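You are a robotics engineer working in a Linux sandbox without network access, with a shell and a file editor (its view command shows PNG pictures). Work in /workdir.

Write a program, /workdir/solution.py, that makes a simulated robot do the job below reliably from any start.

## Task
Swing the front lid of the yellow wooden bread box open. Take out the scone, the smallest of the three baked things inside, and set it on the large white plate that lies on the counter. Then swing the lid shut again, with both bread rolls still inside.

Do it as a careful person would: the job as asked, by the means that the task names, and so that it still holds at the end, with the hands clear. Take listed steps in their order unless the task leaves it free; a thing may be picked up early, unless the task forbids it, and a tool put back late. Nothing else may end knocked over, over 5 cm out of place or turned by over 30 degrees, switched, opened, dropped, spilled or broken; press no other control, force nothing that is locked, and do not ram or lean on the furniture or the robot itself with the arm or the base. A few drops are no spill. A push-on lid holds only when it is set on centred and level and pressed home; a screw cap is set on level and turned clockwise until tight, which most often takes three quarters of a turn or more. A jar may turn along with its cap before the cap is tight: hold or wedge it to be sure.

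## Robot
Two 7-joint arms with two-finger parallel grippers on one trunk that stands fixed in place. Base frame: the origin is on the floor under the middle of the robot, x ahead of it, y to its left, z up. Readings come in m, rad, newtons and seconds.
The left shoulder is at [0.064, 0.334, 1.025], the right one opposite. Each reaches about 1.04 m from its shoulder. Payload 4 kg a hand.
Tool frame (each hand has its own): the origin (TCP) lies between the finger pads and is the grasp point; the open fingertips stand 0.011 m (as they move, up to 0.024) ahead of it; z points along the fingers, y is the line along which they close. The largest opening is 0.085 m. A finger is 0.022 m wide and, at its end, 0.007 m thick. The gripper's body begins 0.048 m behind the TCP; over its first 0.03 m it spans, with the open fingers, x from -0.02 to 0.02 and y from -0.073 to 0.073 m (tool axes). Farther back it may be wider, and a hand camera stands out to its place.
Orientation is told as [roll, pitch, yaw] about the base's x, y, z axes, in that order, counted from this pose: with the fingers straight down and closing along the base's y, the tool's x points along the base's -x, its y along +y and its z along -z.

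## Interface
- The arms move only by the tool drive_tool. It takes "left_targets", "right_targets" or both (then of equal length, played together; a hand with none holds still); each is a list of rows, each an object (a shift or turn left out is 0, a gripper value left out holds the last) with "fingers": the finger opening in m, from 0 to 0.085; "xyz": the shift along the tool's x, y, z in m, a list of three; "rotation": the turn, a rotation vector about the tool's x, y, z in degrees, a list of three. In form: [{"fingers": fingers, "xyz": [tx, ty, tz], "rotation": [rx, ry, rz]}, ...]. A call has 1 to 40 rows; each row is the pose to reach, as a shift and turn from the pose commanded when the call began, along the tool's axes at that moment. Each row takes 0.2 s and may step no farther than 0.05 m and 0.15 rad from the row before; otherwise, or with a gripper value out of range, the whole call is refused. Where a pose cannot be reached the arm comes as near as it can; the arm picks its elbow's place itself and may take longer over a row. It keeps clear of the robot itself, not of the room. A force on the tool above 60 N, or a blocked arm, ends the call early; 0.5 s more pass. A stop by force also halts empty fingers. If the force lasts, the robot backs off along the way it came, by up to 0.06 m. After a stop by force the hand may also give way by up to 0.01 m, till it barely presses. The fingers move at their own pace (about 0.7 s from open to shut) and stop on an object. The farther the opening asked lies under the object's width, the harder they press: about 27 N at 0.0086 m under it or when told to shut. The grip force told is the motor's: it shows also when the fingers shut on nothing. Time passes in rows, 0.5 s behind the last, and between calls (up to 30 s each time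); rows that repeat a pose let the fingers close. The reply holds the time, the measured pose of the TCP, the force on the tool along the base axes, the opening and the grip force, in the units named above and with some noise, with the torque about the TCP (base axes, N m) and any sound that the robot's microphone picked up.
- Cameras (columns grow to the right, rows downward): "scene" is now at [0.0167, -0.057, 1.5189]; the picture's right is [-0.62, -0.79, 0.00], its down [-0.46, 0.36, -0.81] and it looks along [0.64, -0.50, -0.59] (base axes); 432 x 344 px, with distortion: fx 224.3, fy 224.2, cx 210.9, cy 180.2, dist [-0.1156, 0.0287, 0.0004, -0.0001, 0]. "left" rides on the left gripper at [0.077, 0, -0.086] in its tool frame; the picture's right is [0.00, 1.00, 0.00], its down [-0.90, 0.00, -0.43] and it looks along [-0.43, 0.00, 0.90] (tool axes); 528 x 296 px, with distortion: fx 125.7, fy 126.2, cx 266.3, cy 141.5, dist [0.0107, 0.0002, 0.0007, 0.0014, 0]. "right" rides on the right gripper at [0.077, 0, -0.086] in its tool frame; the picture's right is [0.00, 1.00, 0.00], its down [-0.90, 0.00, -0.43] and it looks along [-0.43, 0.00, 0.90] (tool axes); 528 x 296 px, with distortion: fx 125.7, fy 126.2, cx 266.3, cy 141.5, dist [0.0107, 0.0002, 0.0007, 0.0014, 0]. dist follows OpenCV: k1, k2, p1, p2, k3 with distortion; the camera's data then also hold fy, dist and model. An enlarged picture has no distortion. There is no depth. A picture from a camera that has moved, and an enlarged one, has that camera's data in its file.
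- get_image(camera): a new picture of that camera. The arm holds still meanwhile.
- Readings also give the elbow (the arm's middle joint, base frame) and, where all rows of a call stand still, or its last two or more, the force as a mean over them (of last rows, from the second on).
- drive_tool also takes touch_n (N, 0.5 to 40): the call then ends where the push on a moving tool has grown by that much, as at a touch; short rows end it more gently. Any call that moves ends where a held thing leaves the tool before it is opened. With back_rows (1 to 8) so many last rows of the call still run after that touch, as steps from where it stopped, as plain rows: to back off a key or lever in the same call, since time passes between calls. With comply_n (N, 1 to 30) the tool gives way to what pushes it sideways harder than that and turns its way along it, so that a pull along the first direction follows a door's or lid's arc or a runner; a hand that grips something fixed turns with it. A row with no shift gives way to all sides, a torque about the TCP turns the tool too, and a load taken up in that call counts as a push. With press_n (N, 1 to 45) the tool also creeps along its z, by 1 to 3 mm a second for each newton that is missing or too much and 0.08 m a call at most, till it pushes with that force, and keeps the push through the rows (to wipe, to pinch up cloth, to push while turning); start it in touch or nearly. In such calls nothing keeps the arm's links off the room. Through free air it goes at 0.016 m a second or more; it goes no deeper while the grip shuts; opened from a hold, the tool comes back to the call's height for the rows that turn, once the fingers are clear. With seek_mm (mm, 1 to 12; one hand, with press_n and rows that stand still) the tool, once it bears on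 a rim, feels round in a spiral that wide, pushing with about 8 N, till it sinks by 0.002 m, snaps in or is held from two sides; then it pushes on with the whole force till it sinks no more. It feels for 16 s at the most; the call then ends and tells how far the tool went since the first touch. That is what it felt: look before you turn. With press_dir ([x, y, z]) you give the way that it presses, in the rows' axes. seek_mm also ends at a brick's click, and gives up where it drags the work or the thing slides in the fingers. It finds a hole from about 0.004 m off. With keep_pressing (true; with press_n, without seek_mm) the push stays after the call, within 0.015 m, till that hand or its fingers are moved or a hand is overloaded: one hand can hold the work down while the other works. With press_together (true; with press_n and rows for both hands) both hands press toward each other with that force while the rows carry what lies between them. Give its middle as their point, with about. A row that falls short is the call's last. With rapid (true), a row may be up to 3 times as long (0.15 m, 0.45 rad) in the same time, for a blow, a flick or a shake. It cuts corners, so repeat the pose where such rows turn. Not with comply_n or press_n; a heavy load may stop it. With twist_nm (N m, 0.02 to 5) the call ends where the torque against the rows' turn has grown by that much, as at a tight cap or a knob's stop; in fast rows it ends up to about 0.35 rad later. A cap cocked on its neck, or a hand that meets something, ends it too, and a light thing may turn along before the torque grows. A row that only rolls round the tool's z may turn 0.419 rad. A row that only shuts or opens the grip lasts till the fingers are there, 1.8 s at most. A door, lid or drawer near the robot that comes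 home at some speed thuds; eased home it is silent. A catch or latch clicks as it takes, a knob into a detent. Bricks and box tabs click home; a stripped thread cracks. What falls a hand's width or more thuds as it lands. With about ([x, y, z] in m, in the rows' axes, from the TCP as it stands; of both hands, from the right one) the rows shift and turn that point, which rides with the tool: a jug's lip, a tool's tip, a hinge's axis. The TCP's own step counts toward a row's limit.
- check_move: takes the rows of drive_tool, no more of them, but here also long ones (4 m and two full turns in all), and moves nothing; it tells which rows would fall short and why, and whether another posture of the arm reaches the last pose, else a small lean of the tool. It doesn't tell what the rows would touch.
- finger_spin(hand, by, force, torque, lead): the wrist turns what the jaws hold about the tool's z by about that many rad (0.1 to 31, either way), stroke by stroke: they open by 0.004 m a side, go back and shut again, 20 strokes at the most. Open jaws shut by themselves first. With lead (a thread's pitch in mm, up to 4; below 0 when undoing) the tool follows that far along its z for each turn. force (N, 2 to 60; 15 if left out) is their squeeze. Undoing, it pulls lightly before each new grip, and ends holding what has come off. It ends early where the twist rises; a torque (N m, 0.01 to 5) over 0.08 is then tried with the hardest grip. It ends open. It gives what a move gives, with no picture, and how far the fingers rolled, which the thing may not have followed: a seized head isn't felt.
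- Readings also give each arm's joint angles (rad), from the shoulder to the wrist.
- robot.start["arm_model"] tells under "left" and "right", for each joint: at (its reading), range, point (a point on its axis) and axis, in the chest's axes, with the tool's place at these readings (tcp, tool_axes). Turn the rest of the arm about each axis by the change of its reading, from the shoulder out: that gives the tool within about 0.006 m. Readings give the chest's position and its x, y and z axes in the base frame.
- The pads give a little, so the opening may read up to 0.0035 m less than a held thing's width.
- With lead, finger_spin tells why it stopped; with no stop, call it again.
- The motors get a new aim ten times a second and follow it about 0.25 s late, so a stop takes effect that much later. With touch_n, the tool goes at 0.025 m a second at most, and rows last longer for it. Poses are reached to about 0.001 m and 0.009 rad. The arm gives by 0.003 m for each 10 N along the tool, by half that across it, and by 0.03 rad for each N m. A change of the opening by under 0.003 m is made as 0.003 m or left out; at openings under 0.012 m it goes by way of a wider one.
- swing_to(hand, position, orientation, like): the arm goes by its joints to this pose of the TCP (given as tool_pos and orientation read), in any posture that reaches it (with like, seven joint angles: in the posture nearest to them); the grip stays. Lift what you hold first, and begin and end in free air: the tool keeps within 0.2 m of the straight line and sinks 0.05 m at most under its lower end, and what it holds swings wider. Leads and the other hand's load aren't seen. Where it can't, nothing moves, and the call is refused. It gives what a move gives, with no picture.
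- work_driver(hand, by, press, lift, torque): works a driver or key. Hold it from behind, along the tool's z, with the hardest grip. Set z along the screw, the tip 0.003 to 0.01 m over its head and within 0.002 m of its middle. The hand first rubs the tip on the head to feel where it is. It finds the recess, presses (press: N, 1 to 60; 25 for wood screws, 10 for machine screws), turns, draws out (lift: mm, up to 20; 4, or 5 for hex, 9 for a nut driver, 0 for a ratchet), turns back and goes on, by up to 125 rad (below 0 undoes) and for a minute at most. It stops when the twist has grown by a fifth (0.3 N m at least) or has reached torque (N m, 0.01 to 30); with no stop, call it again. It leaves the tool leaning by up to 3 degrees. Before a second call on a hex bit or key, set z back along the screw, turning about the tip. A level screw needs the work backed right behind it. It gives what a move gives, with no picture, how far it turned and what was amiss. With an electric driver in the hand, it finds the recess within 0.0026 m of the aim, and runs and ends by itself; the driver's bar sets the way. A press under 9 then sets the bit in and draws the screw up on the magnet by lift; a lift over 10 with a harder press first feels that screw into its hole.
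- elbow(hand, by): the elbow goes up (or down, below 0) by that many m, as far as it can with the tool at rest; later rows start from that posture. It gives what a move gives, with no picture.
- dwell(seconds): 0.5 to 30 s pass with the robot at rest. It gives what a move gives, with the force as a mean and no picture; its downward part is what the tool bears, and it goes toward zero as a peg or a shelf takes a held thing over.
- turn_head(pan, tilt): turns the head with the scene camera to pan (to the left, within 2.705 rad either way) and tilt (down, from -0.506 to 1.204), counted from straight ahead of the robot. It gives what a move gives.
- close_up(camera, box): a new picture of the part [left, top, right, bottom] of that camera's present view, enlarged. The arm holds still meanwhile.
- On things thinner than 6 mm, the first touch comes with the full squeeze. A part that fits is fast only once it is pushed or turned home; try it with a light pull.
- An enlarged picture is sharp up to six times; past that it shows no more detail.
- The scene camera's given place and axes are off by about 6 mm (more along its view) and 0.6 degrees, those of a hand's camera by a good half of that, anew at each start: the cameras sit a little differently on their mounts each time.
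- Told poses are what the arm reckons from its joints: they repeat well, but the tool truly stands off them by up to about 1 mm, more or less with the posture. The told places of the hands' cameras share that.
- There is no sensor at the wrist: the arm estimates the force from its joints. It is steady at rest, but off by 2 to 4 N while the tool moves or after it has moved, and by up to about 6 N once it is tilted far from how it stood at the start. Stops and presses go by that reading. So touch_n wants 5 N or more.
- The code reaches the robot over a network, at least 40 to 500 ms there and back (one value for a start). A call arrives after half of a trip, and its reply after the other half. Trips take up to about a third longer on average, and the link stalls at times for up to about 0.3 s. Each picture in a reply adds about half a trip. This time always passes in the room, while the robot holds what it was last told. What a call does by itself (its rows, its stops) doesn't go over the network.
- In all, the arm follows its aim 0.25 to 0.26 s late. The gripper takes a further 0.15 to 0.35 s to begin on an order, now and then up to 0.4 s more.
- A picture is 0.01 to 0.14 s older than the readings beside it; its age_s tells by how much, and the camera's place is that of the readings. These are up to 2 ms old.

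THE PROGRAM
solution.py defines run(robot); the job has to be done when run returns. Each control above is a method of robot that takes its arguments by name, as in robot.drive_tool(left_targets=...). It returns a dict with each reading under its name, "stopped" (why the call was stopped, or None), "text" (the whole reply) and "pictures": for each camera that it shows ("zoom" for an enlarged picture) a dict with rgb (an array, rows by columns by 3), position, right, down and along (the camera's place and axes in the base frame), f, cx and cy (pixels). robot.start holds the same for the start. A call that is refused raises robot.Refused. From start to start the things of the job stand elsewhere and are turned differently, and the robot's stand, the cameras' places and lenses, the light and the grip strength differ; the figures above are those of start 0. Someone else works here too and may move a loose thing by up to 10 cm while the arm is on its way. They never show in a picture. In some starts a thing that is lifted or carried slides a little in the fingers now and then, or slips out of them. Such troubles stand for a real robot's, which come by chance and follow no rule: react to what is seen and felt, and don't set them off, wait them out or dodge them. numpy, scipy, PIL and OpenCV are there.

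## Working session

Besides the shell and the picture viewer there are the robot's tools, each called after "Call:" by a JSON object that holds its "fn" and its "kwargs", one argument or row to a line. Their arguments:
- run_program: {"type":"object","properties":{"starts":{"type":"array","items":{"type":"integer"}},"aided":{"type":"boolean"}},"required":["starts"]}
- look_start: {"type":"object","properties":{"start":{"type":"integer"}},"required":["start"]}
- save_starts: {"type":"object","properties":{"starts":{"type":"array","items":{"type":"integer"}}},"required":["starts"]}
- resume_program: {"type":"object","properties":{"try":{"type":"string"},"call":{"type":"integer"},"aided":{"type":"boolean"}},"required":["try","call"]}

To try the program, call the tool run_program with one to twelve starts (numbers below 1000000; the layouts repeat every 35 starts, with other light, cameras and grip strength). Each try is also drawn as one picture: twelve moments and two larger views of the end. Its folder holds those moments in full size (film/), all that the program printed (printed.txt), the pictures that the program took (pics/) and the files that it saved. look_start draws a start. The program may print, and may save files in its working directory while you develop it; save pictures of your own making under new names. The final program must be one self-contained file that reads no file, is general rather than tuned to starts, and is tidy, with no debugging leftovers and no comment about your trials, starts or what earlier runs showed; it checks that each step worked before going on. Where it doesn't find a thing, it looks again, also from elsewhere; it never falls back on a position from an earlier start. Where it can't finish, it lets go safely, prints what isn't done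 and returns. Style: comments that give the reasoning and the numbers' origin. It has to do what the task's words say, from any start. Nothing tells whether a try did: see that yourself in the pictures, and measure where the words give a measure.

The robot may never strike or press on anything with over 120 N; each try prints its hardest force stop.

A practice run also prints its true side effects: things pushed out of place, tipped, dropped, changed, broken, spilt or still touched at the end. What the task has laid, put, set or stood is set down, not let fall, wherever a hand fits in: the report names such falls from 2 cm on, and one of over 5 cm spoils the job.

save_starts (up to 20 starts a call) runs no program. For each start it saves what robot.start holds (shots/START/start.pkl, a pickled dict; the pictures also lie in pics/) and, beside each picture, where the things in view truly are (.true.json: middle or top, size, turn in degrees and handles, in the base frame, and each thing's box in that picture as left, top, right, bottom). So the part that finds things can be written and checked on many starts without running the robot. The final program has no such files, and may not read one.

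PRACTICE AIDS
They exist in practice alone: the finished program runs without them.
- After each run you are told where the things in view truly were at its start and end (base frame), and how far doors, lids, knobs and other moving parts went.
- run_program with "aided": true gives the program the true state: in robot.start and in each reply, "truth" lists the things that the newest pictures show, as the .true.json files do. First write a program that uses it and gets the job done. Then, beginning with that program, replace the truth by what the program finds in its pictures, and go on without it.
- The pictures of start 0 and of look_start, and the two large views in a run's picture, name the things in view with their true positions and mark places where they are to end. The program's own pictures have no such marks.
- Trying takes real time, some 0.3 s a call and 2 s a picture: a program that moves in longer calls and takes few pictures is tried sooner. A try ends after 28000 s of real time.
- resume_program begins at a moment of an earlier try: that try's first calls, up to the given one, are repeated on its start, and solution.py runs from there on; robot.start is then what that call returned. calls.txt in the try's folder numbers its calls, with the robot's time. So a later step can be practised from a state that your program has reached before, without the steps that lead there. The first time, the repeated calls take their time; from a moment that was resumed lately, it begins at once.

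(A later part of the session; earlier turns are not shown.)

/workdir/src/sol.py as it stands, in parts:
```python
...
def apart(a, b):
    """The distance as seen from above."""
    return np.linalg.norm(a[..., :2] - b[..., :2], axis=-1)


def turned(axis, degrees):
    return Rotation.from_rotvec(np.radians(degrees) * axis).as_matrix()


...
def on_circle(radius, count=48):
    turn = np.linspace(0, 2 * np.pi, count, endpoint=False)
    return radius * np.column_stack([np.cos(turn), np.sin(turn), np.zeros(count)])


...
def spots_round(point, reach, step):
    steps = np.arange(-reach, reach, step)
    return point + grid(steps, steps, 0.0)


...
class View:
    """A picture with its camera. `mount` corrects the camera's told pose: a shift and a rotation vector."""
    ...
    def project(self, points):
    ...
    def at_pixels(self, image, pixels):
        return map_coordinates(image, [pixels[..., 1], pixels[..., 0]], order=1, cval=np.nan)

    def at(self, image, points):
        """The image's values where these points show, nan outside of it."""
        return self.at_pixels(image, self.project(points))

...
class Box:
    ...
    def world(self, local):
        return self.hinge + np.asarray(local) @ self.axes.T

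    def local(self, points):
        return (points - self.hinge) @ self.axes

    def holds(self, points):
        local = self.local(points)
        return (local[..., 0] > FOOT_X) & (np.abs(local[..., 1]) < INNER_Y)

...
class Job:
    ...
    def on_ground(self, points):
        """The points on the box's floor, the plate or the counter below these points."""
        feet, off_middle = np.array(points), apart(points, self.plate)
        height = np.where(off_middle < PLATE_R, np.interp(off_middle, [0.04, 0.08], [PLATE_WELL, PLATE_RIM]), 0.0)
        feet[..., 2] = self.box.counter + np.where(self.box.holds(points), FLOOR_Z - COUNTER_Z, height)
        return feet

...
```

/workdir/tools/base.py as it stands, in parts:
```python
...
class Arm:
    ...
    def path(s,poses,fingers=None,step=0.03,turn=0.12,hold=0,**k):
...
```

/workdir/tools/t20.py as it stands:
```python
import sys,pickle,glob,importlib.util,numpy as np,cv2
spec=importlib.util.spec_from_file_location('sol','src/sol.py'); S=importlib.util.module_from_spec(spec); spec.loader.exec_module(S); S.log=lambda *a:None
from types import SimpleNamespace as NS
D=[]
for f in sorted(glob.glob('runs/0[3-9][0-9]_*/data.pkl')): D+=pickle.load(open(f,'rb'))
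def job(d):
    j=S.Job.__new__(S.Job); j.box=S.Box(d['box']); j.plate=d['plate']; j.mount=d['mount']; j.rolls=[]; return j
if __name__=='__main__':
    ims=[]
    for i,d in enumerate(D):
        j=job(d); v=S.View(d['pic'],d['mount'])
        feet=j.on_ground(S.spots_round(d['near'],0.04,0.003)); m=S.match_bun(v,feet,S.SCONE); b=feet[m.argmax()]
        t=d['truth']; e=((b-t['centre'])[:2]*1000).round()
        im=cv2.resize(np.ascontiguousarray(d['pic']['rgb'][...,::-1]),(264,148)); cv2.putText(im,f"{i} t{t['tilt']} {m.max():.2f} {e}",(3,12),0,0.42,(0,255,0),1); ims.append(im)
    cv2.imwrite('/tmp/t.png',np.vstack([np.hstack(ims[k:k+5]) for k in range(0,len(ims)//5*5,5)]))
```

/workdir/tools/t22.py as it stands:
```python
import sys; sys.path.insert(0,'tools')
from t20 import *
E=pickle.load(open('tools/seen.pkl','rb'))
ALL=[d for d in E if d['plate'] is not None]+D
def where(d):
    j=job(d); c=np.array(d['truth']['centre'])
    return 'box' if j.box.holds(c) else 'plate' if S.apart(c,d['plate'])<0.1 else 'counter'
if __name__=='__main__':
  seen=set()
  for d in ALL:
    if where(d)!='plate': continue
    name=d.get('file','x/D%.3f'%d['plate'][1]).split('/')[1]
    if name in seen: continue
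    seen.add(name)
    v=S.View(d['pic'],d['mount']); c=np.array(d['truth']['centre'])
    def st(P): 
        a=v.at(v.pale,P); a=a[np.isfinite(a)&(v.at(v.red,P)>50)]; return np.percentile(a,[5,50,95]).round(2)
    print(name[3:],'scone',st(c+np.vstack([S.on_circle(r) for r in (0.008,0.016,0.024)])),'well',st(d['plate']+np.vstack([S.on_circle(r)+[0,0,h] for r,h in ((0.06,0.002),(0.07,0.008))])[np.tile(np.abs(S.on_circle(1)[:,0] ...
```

```bash
cd /workdir && cat > tools/t23.py <<'EOF'
import sys; sys.path.insert(0,'tools')
from t22 import *
from multiprocessing import Pool
unit,ramp,Z=S.unit,S.ramp,S.Z
def outline(view,centres,radius,power,axis):
    sight=centres-view.position
    lean=radius/np.maximum(np.linalg.norm(sight,axis=-1,keepdims=True),2*radius); sight=unit(sight); side=unit(np.cross(sight,Z))
    cos,sin,_=S.on_circle(1.0,36).T
    around=np.multiply.outer(cos,side)+np.multiply.outer(sin,np.cross(side,sight))
    n=around*np.sqrt(1-lean**2)-sight*lean
    al=(n@axis)[...,None]; ac=n-al*axis
    wide=radius*np.linalg.norm(ac,axis=-1,keepdims=True); high=S.BUN_HEIGHT/2*np.abs(al)
    ext=(wide**power+high**power)**(1/power)
    return centres+unit(ac)*radius*(wide/ext)**(power-1)+axis*np.sign(al)*S.BUN_HEIGHT/2*(high/ext)**(power-1),n
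def match(view,feet,axis):
    centres=feet+Z*(S.BUN_HEIGHT/2 if axis[2]>0.9 else 0.032)
    p,n=outline(view,centres,*S.SCONE,axis)
    i,o=view.project(p-0.0025*n),view.project(p+0.0025*n)
    ch=[view.at_pixels(b,i)-view.at_pixels(b,o) for b in view.rgb.transpose(2,0,1)]
    e=ramp(np.nan_to_num(np.linalg.norm(ch,axis=0)),23,46)
    crust=view.crust()
    ins=ramp(np.nan_to_num(np.mean([view.at(crust,centres+k*(p[::3]-centres)) for k in (0.3,0.7)],axis=(0,1))),0.2,0.55)
    lit=ramp(np.nan_to_num(np.minimum(view.at_pixels(view.red,i),view.at_pixels(view.red,o)*100)),30,60)
    lit2=ramp(np.nan_to_num(np.minimum(view.at_pixels(view.red,i),view.at_pixels(view.red,o))),20,40)
    dp=np.abs(np.nan_to_num(view.at_pixels(view.pale,i)-view.at_pixels(view.pale,o)))
    return [e.mean(0)*ins,(e*lit).mean(0)*ins,(e*lit2).mean(0)*ins,(ramp(dp,0.04,0.12)*lit).mean(0)*ins]
AX=[Z]+[S.turned(Z,a)@S.X for a in range(0,180,30)]
def one(k):
    d=ALL[k]; j=job(d); v=S.View(d['pic'],d['mount']); c=np.array(d['truth']['centre'])
    feet=j.on_ground(S.spots_round(c,0.12,0.004)); feet=feet[j.box.holds(feet)|(j.box.local(feet)[:,0]<S.FOOT_X)]
    for y in (0,-0.11): feet=feet[S.apart(feet,j.box.world([-0.015,y,0]))>0.068]
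    M=np.array([match(v,feet,a) for a in AX]); dist=S.apart(feet,c)
    px=v.project(c); H,W=v.red.shape
    return dict(k=k,where=where(d),tilt=d['truth']['tilt'],inview=0<px[0]<W and 0<px[1]<H,true=M[:,:,dist<0.012].max(2),mid=M[:,:,(dist>=0.02)&(dist<0.06)].max(2),false=M[:,:,dist>0.06].max(2))
if __name__=='__main__':
    R=Pool(8).map(one,range(len(ALL))); pickle.dump(R,open('/tmp/R.pkl','wb'))
    for w in ('box','counter','plate'):
      for lying in (0,1):
        r=[x for x in R if x['where']==w and (40<x['tilt']<140)==lying and x['inview']]
        if not r: continue
        print(w,'lying' if lying else 'flat',len(r))
        for v in range(4):
            P=lambda a,q:np.percentile(a,q).round(2)
            print('  v',v,'true up',P([x['true'][0,v] for x in r],[0,10,50]),'all',P([x['true'][:,v].max() for x in r],[0,10,50]),'mid',P([x['mid'][:,v].max() for x in r],[50,100]),'false up',P([x['false'][0,v] for x in r],[90,100]),'all',P([x['false'][:,v].max() for x in r],[90,100]))
EOF
nproc; time python tools/t23.py
```

```text
2
box flat 67
  v 0 true up [0.64 0.71 0.77] all [0.65 0.72 0.8 ] mid [0.63 0.9 ] false up [0.36 0.61] all [0.49 0.79]
  v 1 true up [0.64 0.7  0.77] all [0.64 0.71 0.8 ] mid [0.6  0.87] false up [0.35 0.59] all [0.45 0.71]
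  v 2 true up [0.52 0.56 0.73] all [0.52 0.56 0.78] mid [0.55 0.86] false up [0.33 0.6 ] all [0.45 0.72]
  v 3 true up [0.56 0.62 0.76] all [0.56 0.64 0.77] mid [0.5  0.86] false up [0.26 0.49] all [0.36 0.63]
counter flat 10
  v 0 true up [0.86 0.88 0.93] all [0.87 0.9  0.94] mid [0.48 0.57] false up [0.33 0.4 ] all [0.41 0.45]
  v 1 true up [0.86 0.88 0.93] all [0.87 0.9  0.94] mid [0.46 0.57] false up [0.33 0.4 ] all [0.38 0.44]
  v 2 true up [0.86 0.88 0.93] all [0.87 0.9  0.93] mid [0.48 0.57] false up [0.33 0.35] all [0.34 0.41]
  v 3 true up [0.91 0.93 0.96] all [0.94 0.95 0.97] mid [0.43 0.55] false up [0.37 0.41] all [0.45 0.45]
counter lying 152
  v 0 true up [0.   0.18 0.47] all [0.   0.29 0.69] mid [0.4  0.74] false up [0.26 0.43] all [0.33 0.53]
  v 1 true up [0.   0.15 0.47] all [0.   0.25 0.68] mid [0.38 0.74] false up [0.25 0.43] all [0.31 0.51]
  v 2 true up [0.   0.15 0.47] all [0.   0.26 0.68] mid [0.37 0.74] false up [0.23 0.41] all [0.29 0.47]
  v 3 true up [0.   0.11 0.5 ] all [0.   0.22 0.59] mid [0.44 0.75] false up [0.21 0.44] all [0.32 0.58]
plate flat 45
  v 0 true up [0.55 0.75 0.85] all [0.74 0.77 0.89] mid [0.66 0.84] false up [0.45 0.58] all [0.58 0.63]
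  v 1 true up [0.55 0.75 0.85] all [0.74 0.77 0.89] mid [0.66 0.82] false up [0.44 0.58] all [0.55 0.63]
  v 2 true up [0.55 0.75 0.85] all [0.74 0.77 0.89] mid [0.66 0.83] false up [0.43 0.57] all [0.57 0.63]
  v 3 true up [0.52 0.71 0.88] all [0.55 0.78 0.91] mid [0.61 0.74] false up [0.42 0.5 ] all [0.49 0.53]
plate lying 17
  v 0 true up [0.22 0.5  0.62] all [0.3  0.63 0.74] mid [0.62 0.72] false up [0.41 0.49] all [0.53 0.56]
  v 1 true up [0.22 0.5  0.62] all [0.3  0.63 0.74] mid [0.62 0.71] false up [0.4  0.42] all [0.52 0.56]
  v 2 true up [0.22 0.5  0.62] all [0.3  0.63 0.74] mid [0.62 0.72] false up [0.41 0.46] all [0.52 0.54]
  v 3 true up [0.14 0.36 0.43] all [0.25 0.47 0.55] mid [0.49 0.65] false up [0.42 0.45] all [0.53 0.55]
real	1m29.490s
user	2m43.948s
sys	0m13.302s
```

```bash
cd /workdir && cp src/sol.py solution.py && sed -n 1,460p src/sol.py
```

```text
"""Open the bread box, set the scone on the plate, and shut the box again.

The right hand does the work, with its fingers pointing ahead and its camera on top. There is no
depth, so things are found by laying their known outlines over the pictures. Each step is checked
in a new picture or by the grip before the next begins. Lengths are in metres, angles in degrees.
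"""
import cv2
import numpy as np
from scipy.ndimage import gaussian_filter1d, map_coordinates
from scipy.optimize import least_squares
from scipy.spatial.transform import Rotation

X, Y, Z = np.eye(3)

# The robot, from its description and its arm model. Lengths on the hand are in the tool frame.
FINGERS_DOWN = np.diag([-1.0, 1.0, -1.0])  # the tool's axes at orientation zero
CAMERA_AT = np.array([0.077, 0.0, -0.0865])
CAMERA_AXES = np.array([[0.0, -0.9029, -0.4298], [1.0, 0.0, 0.0], [0.0, -0.4298, 0.9029]])  # right, down, along
SHOULDER = np.array([0.064, -0.334, 1.025])
WRIST_BEHIND = 0.309
WIDE, FINGER_STEP = 0.085, 0.0031  # the largest opening, and just over its least change
KNUCKLES_Y, KNUCKLES_BEHIND = 0.073, 0.06  # the widest part of the open hand
PAD_TIP, PAD_LOW, PAD_TOP = 0.0084, -0.011, 0.0061  # edges of the open fingertips that the camera sees

# Postures. The left hand waits out of the head camera's view. From the lookout, above the counter's
# edge and below the wall cabinets, the right hand sees the whole counter; these joint angles put
# its elbow up and its wrist straight ahead, which keeps the forearm off the counter.
LEFT_REST = np.array([0.36, 0.33, 1.25])
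LOOKOUT = np.array([0.56, -0.33, 1.15])
LOOKOUT_JOINTS = [0.0, -0.1, 0.0, 2.3, 0.0, -0.3, 0.0]

# Shapes of the things, measured in pictures of them. The box's frame has its origin in the middle
# of the lid's hinge line, x to the back, y to the left, z up; angles about the hinge rise from the front.
FOOT_X, FOOT_Z = -0.1562, -0.0205  # the lower front edge
SIDE_Y, SIDE_R, INNER_Y = 0.1991, 0.1591, 0.186  # the side walls: outer face, curved edge, inner face
COUNTER_Z, FLOOR_Z = -0.022, -0.002
LID_R, LID_OPEN = 0.147, 50.0
KNOB_R, KNOB_ANGLE, KNOB_WIDTH = 0.163, 6.3, 0.0175
PLATE_R, PLATE_RIM, PLATE_WELL = 0.115, 0.022, 0.005  # radius, and heights over the counter
BUN_HEIGHT, SCONE_WIDTH = 0.046, 0.068
SCONE = (0.033, 1.4)  # radius, and the power of the superellipse that is its profile
ROLL = (0.044, 1.6)

# The scone gives about 3 mm a newton and keeps a dent from 7 N on, so this is a squeeze of about
# 2 N: several times its weight, and far from harm.
SQUASH = 0.008
GRIP_HEIGHT = 0.031  # 7 mm over the scone's middle: it hangs from its wide top and cannot topple in the pads
ON_PLATE = 0.045  # within this of the plate's middle the scone stands in the well
OPEN_AIR_PITCH = 33  # at this pitch no part of the hand is lower than the fingertips


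class Unfinished(Exception):
    """A step cannot be done, even after trying again."""


# Geometry

def unit(v):
    return v / np.linalg.norm(v, axis=-1, keepdims=True)


def ramp(value, zero, one):
    """A soft threshold, from 0 at `zero` to 1 at `one`."""
    return np.clip((value - zero) / (one - zero), 0.0, 1.0)


def apart(a, b):
    """The distance as seen from above."""
    return np.linalg.norm(a[..., :2] - b[..., :2], axis=-1)


def turned(axis, degrees):
    return Rotation.from_rotvec(np.radians(degrees) * axis).as_matrix()


def facing(pitch, yaw=0.0):
    """Tool axes with the camera on top and the fingers `pitch` below level, `yaw` left of ahead."""
    return turned(Z, yaw) @ turned(Y, pitch) @ np.column_stack([Z, -Y, X])


def on_arc(radius, degrees, y):
    """Points round the lid's hinge line, in the box's frame."""
    angle = np.radians(degrees)
    return np.stack(np.broadcast_arrays(-radius * np.cos(angle), y, radius * np.sin(angle)), axis=-1)


def on_circle(radius, count=48):
    turn = np.linspace(0, 2 * np.pi, count, endpoint=False)
    return radius * np.column_stack([np.cos(turn), np.sin(turn), np.zeros(count)])


def grid(xs, ys, zs):
    return np.stack(np.meshgrid(xs, ys, zs), axis=-1).reshape(-1, 3)


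def spots_round(point, reach, step):
    steps = np.arange(-reach, reach, step)
    return point + grid(steps, steps, 0.0)


# Seeing

class View:
    """A picture with its camera. `mount` corrects the camera's told pose: a shift and a rotation vector."""

    def __init__(self, picture, mount=np.zeros(6)):
        self.picture = picture
        told = np.column_stack([picture[k] for k in ("right", "down", "along")])
        self.axes = told @ Rotation.from_rotvec(mount[3:]).as_matrix()
        self.position = picture["position"] + told @ mount[:3]
        self.tool_axes = told @ CAMERA_AXES.T
        self.tool = picture["position"] - self.tool_axes @ CAMERA_AT
        self.rgb = cv2.GaussianBlur(picture["rgb"].astype(np.float32), (0, 0), 0.8)
        self.red, green, self.blue = self.rgb.transpose(2, 0, 1)
        # Ratios of colours change little with light and shade; the 10 keeps grain in the dark out.
        self.hue = (green - self.blue) / np.maximum(self.red - self.blue, 10.0)  # 0 red, 1 yellow
        self.pale = self.blue / (self.red + 10.0)  # 0 pure colour, 1 white

    def project(self, points):
        p = self.picture
        local = (points - self.position) @ self.axes
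        depth = np.maximum(local[..., 2], 1e-3)
        x, y = local[..., 0] / depth, local[..., 1] / depth
        if "dist" in p:
            k1, k2, p1, p2, _ = p["dist"]
            r2 = x * x + y * y
            gain = 1 + k1 * r2 + k2 * r2 * r2
            x, y = (x * gain + 2 * p1 * x * y + p2 * (r2 + 2 * x * x),
                    y * gain + 2 * p2 * x * y + p1 * (r2 + 2 * y * y))
        return np.stack([p["cx"] + p["f"] * x, p["cy"] + p.get("fy", p["f"]) * y], axis=-1)

    def remounted(self, points, mount):
        """Move points so that this camera sees them where one corrected by `mount` would."""
        local = ((points - self.position) @ self.axes - mount[:3]) @ Rotation.from_rotvec(mount[3:]).as_matrix()
        return self.position + local @ self.axes.T

    def at_pixels(self, image, pixels):
        return map_coordinates(image, [pixels[..., 1], pixels[..., 0]], order=1, cval=np.nan)

    def at(self, image, points):
        """The image's values where these points show, nan outside of it."""
        return self.at_pixels(image, self.project(points))

    # Maps of how much each pixel looks like a material. The limits lie between the colours that
    # the material and its surroundings have in pictures: yellow wood on an orange counter, and so on.

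    def wood(self):
        return ramp(self.hue, 0.40, 0.56) * ramp(self.pale, 0.72, 0.52) * ramp(self.red, 50, 110)

    def counter(self):
        return ramp(self.hue, 0.54, 0.46) * ramp(self.pale, 0.50, 0.30) * ramp(self.red, 30, 60)

    def china(self):
        return ramp(self.pale, 0.30, 0.62) * ramp(self.red, 50, 100)

    def crust(self):
        return ramp(self.pale, 0.02, 0.15) * ramp(self.pale, 0.70, 0.58) * ramp(self.red, 50, 100)

    def hand(self):
        return -np.sqrt(np.maximum(self.red - np.minimum(self.blue, 90), 0) + 10)

    def outward(self, points, tangents, away):
        """Normals of an outline, square to the line of sight and on the side of `away`."""
        normals = unit(np.cross(tangents, points - self.position))
        return normals * np.sign(np.sum(normals * away, axis=-1, keepdims=True))

    def find_edges(self, image, points, normals, reach, least):
        """Find the image's steepest fall across an outline, within about `reach` of each point.

        Returns the edge pixels, the directions of search, and where the fall exceeds `least` a pixel.
        """
        pixels = self.project(points)
        across = unit(normals @ self.axes[:, :2])
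        span = reach * self.picture["f"] / ((points - self.position) @ self.axes[:, 2])
        widest = int(np.clip(span.max(), 2, 60)) + 3
        steps = np.arange(-widest, widest + 0.1, 0.5)
        profile = self.at_pixels(image, pixels[:, None] + steps[:, None] * across[:, None])
        fall = np.nan_to_num(-2 * gaussian_filter1d(profile, 1.5, axis=1, order=1, mode="nearest"))
        weighted = fall * ramp(np.abs(steps) / np.maximum(span, 2)[:, None], 1.6, 0.4)
        best = np.clip(weighted.argmax(axis=1), 1, len(steps) - 2)
        # A parabola through three samples places the edge between them.
        before, peak, after = (fall[np.arange(len(best)), best + k] for k in (-1, 0, 1))
        offset = steps[best] + 0.25 * np.clip((after - before) / np.maximum(2 * peak - before - after, 1e-6), -1, 1)
        return pixels + offset[:, None] * across, across, peak > least


def fit_outlines(sights, guess, spread, reaches):
    """Move outlines onto the edges in pictures, with an ever shorter reach.

    A sight is (view, image, least fall, outline), and outline(view, params) gives points and
    normals. `spread` is how far the guess may be off. Returns the parameters and the share of
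    the outlines that lies on edges.
    """
    guess, spread = np.array(guess, float), np.array(spread)
    params = guess
    for reach in reaches:
        found = [view.find_edges(image, *outline(view, params), reach, least) for view, image, least, outline in sights]

        def misses(trial):
            parts = []
            for (view, _, _, outline), (pixels, across, seen) in zip(sights, found):
                points = outline(view, trial)[0]
                per_pixel = (points - view.position) @ view.axes[:, 2] / view.picture["f"]
                parts.append((np.sum((view.project(points) - pixels) * across, axis=1) * per_pixel)[seen])
            return np.concatenate(parts)

        def residuals(trial):
            # A Cauchy loss, so that edges of other things count little.
            scaled = misses(trial) / (reach / 4)
            return np.concatenate([np.sign(scaled) * np.sqrt(np.log1p(scaled ** 2)), (trial - guess) / spread])

        params = least_squares(residuals, params, x_scale=spread, max_nfev=15).x
    return params, np.sum(np.abs(misses(params)) < reaches[-1] / 2) / sum(len(f[2]) for f in found)


def pad_outline(view, mount):
    """The edges of the open fingertips. Their place is known, so they show how the camera is mounted."""
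    points, tangents, away = [], [], []
    for side in (1, -1):
        y = side * WIDE / 2
        for start, end, out in (([-0.007, y, PAD_TIP], [0.005, y, PAD_TIP], Z),
                                ([PAD_LOW, y, -0.02], [PAD_LOW, y, 0.003], -X),
                                ([PAD_TOP, y + side * 0.002, 0.011], [PAD_TOP, y + side * 0.007, 0.011], Z)):
            points.append(np.linspace(start, end, 10))
            tangents.append(np.tile(np.subtract(end, start), (10, 1)))
            away.append(np.tile(out, (10, 1)))
    points, tangents, away = (np.vstack(part) @ view.tool_axes.T for part in (points, tangents, away))
    points = view.remounted(view.tool + points, mount)
    return points, view.outward(points, tangents, away)


def rough_mount(view):
    """The camera's shift, up to three times its stated error, that best fits the black fingertips."""
    points, normals = pad_outline(view, np.zeros(6))
    steps = np.arange(-0.012, 0.0121, 0.001)
    shifts = grid(steps, steps, steps)
    moved = points - (shifts @ view.axes.T)[:, None]
    dark = view.hand()
    contrast = np.nan_to_num(view.at(dark, moved - 0.001 * normals) - view.at(dark, moved + 0.001 * normals))
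    return np.concatenate([shifts[np.minimum(contrast, 4).mean(axis=1).argmax()], np.zeros(3)])


class Box:
    """The bread box's pose: the middle of the hinge line and the turn about the vertical."""

    SPREAD = [0.03, 0.03, 0.03, 5.0]  # loose enough for the pictures to decide

    def __init__(self, params):
        self.params = np.array(params, float)
        self.hinge, self.yaw = self.params[:3], self.params[3]
        self.axes = turned(Z, self.yaw)
        self.counter = self.hinge[2] + COUNTER_Z

    def world(self, local):
        return self.hinge + np.asarray(local) @ self.axes.T

    def local(self, points):
        return (points - self.hinge) @ self.axes

    def holds(self, points):
        local = self.local(points)
        return (local[..., 0] > FOOT_X) & (np.abs(local[..., 1]) < INNER_Y)

    def floor_spots(self):
        """Where on the floor a bun can stand."""
        return self.world(grid(np.arange(-0.15, 0.05, 0.003), np.arange(-0.156, 0.157, 0.003), FLOOR_Z))


def box_outline(view, params, mount=np.zeros(6)):
    """The lower front edge and the curved edges of the side walls, which show whatever the lid does."""
    box = Box(params)
    angles = np.linspace(-2, 60, 24)
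    foot = np.linspace([FOOT_X, -0.18, FOOT_Z], [FOOT_X, 0.18, FOOT_Z], 36)
    points = np.vstack([foot, on_arc(SIDE_R, angles, SIDE_Y), on_arc(SIDE_R, angles, -SIDE_Y)])
    tangents = np.vstack([np.tile(Y, (36, 1))] + [on_arc(1.0, angles + 90, 0.0)] * 2)
    away = np.vstack([np.tile(-X - Z, (36, 1)), np.tile(Y, (24, 1)), np.tile(-Y, (24, 1))])
    points = view.remounted(box.world(points), mount)
    return points, view.outward(points, tangents @ box.axes.T, away @ box.axes.T)


def solid_wood(box, view):
    """The wood map with gaps of up to 3 cm filled, such as the dark slits beside the lid."""
    stripe = 0.03 * view.picture["f"] / np.linalg.norm(box.world([FOOT_X, 0, 0]) - view.position)
    return cv2.morphologyEx(view.wood(), cv2.MORPH_CLOSE, np.ones((1, int(stripe) | 1), np.uint8))


def refine_box(box, view, reaches):
    params, share = fit_outlines([(view, solid_wood(box, view), 0.08, box_outline)], box.params, Box.SPREAD, reaches)
    return Box(params), share


def search_box(view):
    """Of all poses within the arm's reach, the one with wood on its front and none round it; or None."""
    wood = cv2.GaussianBlur(view.wood(), (0, 0), 1.5)
    angles = np.linspace(0, 60, 5)
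    inner = np.vstack([on_arc(LID_R, angles, y) for y in np.linspace(-0.18, 0.18, 5)])
    outer = [np.linspace([FOOT_X - 0.02, -0.19, FOOT_Z], [FOOT_X - 0.02, 0.19, FOOT_Z], 5),
             on_arc(SIDE_R, angles, SIDE_Y + 0.025), on_arc(SIDE_R, angles, -SIDE_Y - 0.025)]
    hinges = grid(np.arange(0.7, 1.16, 0.02), np.arange(-0.8, 0.2, 0.015), np.arange(0.78, 1.08, 0.02))

    def woodenness(points, yaw, unseen):
        return np.nan_to_num(view.at(wood, hinges[:, None] + points @ turned(Z, yaw).T), nan=unseen).mean(axis=1)

    found = []
    for yaw in range(-30, 31, 10):
        score = woodenness(inner, yaw, 0) - np.mean([woodenness(points, yaw, 0.5) for points in outer], axis=0)
        for index in np.argsort(-score)[:2]:
            if score[index] > 0.5:
                found.append(refine_box(Box([*hinges[index], yaw]), view, (0.03, 0.015, 0.008)))
    box, share = max(found, key=lambda fit: fit[1], default=(None, 0))
    return box if share > 0.6 else None


def calibrate(box, pad_picture, other_pictures):
    """Fit the box's pose and the camera's mount together, to pictures from several places.

    The knob is narrower than the camera's stated error would allow for; this brings the error
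    to about 2 mm. Returns the box, the mount and the share of the outlines that fits.
    """
    pads = View(pad_picture)
    mount = rough_mount(pads)
    box = refine_box(box, View(pad_picture, mount), (0.02, 0.01, 0.005))[0]
    sights = [(pads, pads.hand(), 0.4, lambda view, p: pad_outline(view, p[4:]))]
    for view in map(View, [pad_picture, *other_pictures]):
        sights.append((view, solid_wood(box, view), 0.08, lambda view, p: box_outline(view, p[:4], p[4:])))
    spread = Box.SPREAD + [0.003] * 3 + [0.0025] * 3  # the mount's stated error, in m and rad
    params, share = fit_outlines(sights, np.concatenate([box.params, mount]), spread, (0.004, 0.003, 0.002))
    return Box(params[:4]), params[4:], share


def lid_angle(box, view):
    """The angle of the lid's lower edge: going up, the shade below it gives way to the lit lid."""
    angles = np.arange(-6, 66, 0.1)
    light = np.log(view.at(view.red, box.world(on_arc(LID_R, angles[:, None], np.linspace(-0.16, 0.16, 64)))) + 20)
    step = np.median(np.nan_to_num(gaussian_filter1d(light, 10, axis=0, order=1)), axis=1)
    return angles[step.argmax()]


def search_plate(view, counter, near):
    """The middle of the plate's well, from a ring of white china with counter round it; or None.

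    The white stove's edge can pass for a third of such a ring, so a first find needs half of it.
    Near a known place less will do, as the hand or the arm may hide the rest. The plate can have
    been moved from there by 10 cm.
    """
    if near is None:
        centres, least = grid(np.arange(0.3, 1.0, 0.008), np.arange(-1.0, 0.3, 0.008), counter + PLATE_RIM), 0.5
    else:
        centres, least = spots_round(np.array([*near[:2], counter + PLATE_RIM]), 0.13, 0.005), 0.3
    china, orange = view.china(), view.counter()
    rim = view.at(china, centres[:, None] + on_circle(PLATE_R - 0.01, 24))
    beyond = view.at(orange, centres[:, None] + on_circle(PLATE_R + 0.01, 24))
    x, y, z = centres[np.nan_to_num(rim * beyond).mean(axis=1).argmax()]

    def outline(view, params):
        points = [params[0], params[1], z] + on_circle(params[2])
        return points, view.outward(points, np.cross(Z, on_circle(1.0)), on_circle(1.0))

    (x, y, _), share = fit_outlines([(view, china - orange, 0.15, outline)],
                                    [x, y, PLATE_R], [0.02, 0.02, 0.002], (0.015, 0.008))
    log('plate', round(x, 4), round(y, 4), round(share, 2))  # DEV
    return np.array([x, y, counter + PLATE_WELL]) if share > least else None


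def bun_outline(view, centres, radius, power):
    """The outlines of buns at these centres: for each normal square to a ray, the farthest point along it."""
    sight = centres - view.position
    lean = radius / np.maximum(np.linalg.norm(sight, axis=-1, keepdims=True), 2 * radius)
    sight = unit(sight)
    side = unit(np.cross(sight, Z))
    cos, sin, _ = on_circle(1.0, 36).T
    around = np.multiply.outer(cos, side) + np.multiply.outer(sin, np.cross(side, sight))
    normals = around * np.sqrt(1 - lean ** 2) - sight * lean
    wide = radius * np.linalg.norm(normals[..., :2], axis=-1, keepdims=True)
    high = BUN_HEIGHT / 2 * np.abs(normals[..., 2:])
    extent = (wide ** power + high ** power) ** (1 / power)
    level = unit(normals * [1, 1, 0]) * radius * (wide / extent) ** (power - 1)
    rise = Z * np.sign(normals[..., 2:]) * BUN_HEIGHT / 2 * (high / extent) ** (power - 1)
    return centres + level + rise, normals


IS_BUN = 0.56  # a bun's match is about 0.7 or more, that of anything else 0.5 at most


def match_bun(view, feet, shape):
    """For a bun standing at each of `feet`: the share of its outline on an edge, if there is crust inside."""
    centres = feet + Z * BUN_HEIGHT / 2
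    points, normals = bun_outline(view, centres, *shape)
    inner, outer = view.project(points - 0.0025 * normals), view.project(points + 0.0025 * normals)
    change = [view.at_pixels(band, inner) - view.at_pixels(band, outer) for band in view.rgb.transpose(2, 0, 1)]
    edge = ramp(np.nan_to_num(np.linalg.norm(change, axis=0)), 23, 46).mean(axis=0)  # well over the grain
    crust = view.crust()
    inside = np.mean([view.at(crust, centres + part * (points[::3] - centres)) for part in (0.3, 0.7)], axis=(0, 1))
    return edge * ramp(np.nan_to_num(inside), 0.2, 0.55)


def search_buns(view, feet):
    """The places of all scones and of all rolls, told apart by their size."""
    small, large = match_bun(view, feet, SCONE), match_bun(view, feet, ROLL)
    score, scones, rolls = np.maximum(small, large), [], []
    while score.max() > IS_BUN:
        best = score.argmax()
        near = apart(feet, feet[best]) < 0.06  # DEV
        log('  bun', feet[best], small[near].max().round(2), large[near].max().round(2))  # DEV
        (scones if small[best] > large[best] else rolls).append(feet[best])
        score[apart(feet, feet[best]) < SCONE_WIDTH] = 0
    log('  next', score.max().round(2))  # DEV
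    return scones, rolls


# Moving

class Arm:
    """One arm, driven by poses (position, axes) in the base frame."""

    def __init__(self, robot, side):
        self.robot, self.side = robot, side
        self.reading = robot.start
        self.aim = self.pose()

    def read(self, name):
        return self.reading[f"{self.side}_{name}"]

    def pose(self):
        turn = Rotation.from_euler("xyz", self.read("orientation")).as_matrix()
        return np.array(self.read("tool_pos")), turn @ FINGERS_DOWN

    def miss(self, position):
        return np.linalg.norm(self.pose()[0] - position)

    def drive(self, rows, **guard):
        self.reading = self.robot.drive_tool(**{self.side + "_targets": rows}, **guard)
        return not self.reading["stopped"]

    def follow(self, poses, fingers=None, step=0.03, loaded=False, **guard):
        """Go straight from pose to pose, by `step` and 4 rad/m of it a row. Returns whether it ran through.

        Rows count from the pose last commanded. A free arm stands there; a `loaded` one gives a
        little, so the last aim is the better guess.
        """
        path = [self.aim if loaded else self.pose()]
        for position, axes in poses:
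            start, start_axes = path[-1]
            turn = Rotation.from_matrix(start_axes.T @ axes).as_rotvec()
            count = 1 + int(max(np.linalg.norm(position - start) / step, np.linalg.norm(turn) / (4 * step)))
            path += [(start + (position - start) * k / count,
                      start_axes @ Rotation.from_rotvec(turn * k / count).as_matrix()) for k in range(1, count + 1)]
        for first in range(1, len(path), 40):
            start, start_axes = path[first - 1]
            rows = [{"xyz": ((position - start) @ start_axes).tolist(),
                     "rotation": Rotation.from_matrix(start_axes.T @ axes).as_rotvec(degrees=True).tolist(),
                     **({} if fingers is None else {"fingers": fingers})} for position, axes in path[first:first + 40]]
            if not self.drive(rows, **guard):
                self.show(path[first:first + 40][-1])  # DEV
                self.aim = self.pose()
                return False
            self.show(path[first:first + 40][-1])  # DEV
        self.aim = path[-1]
        return True
```

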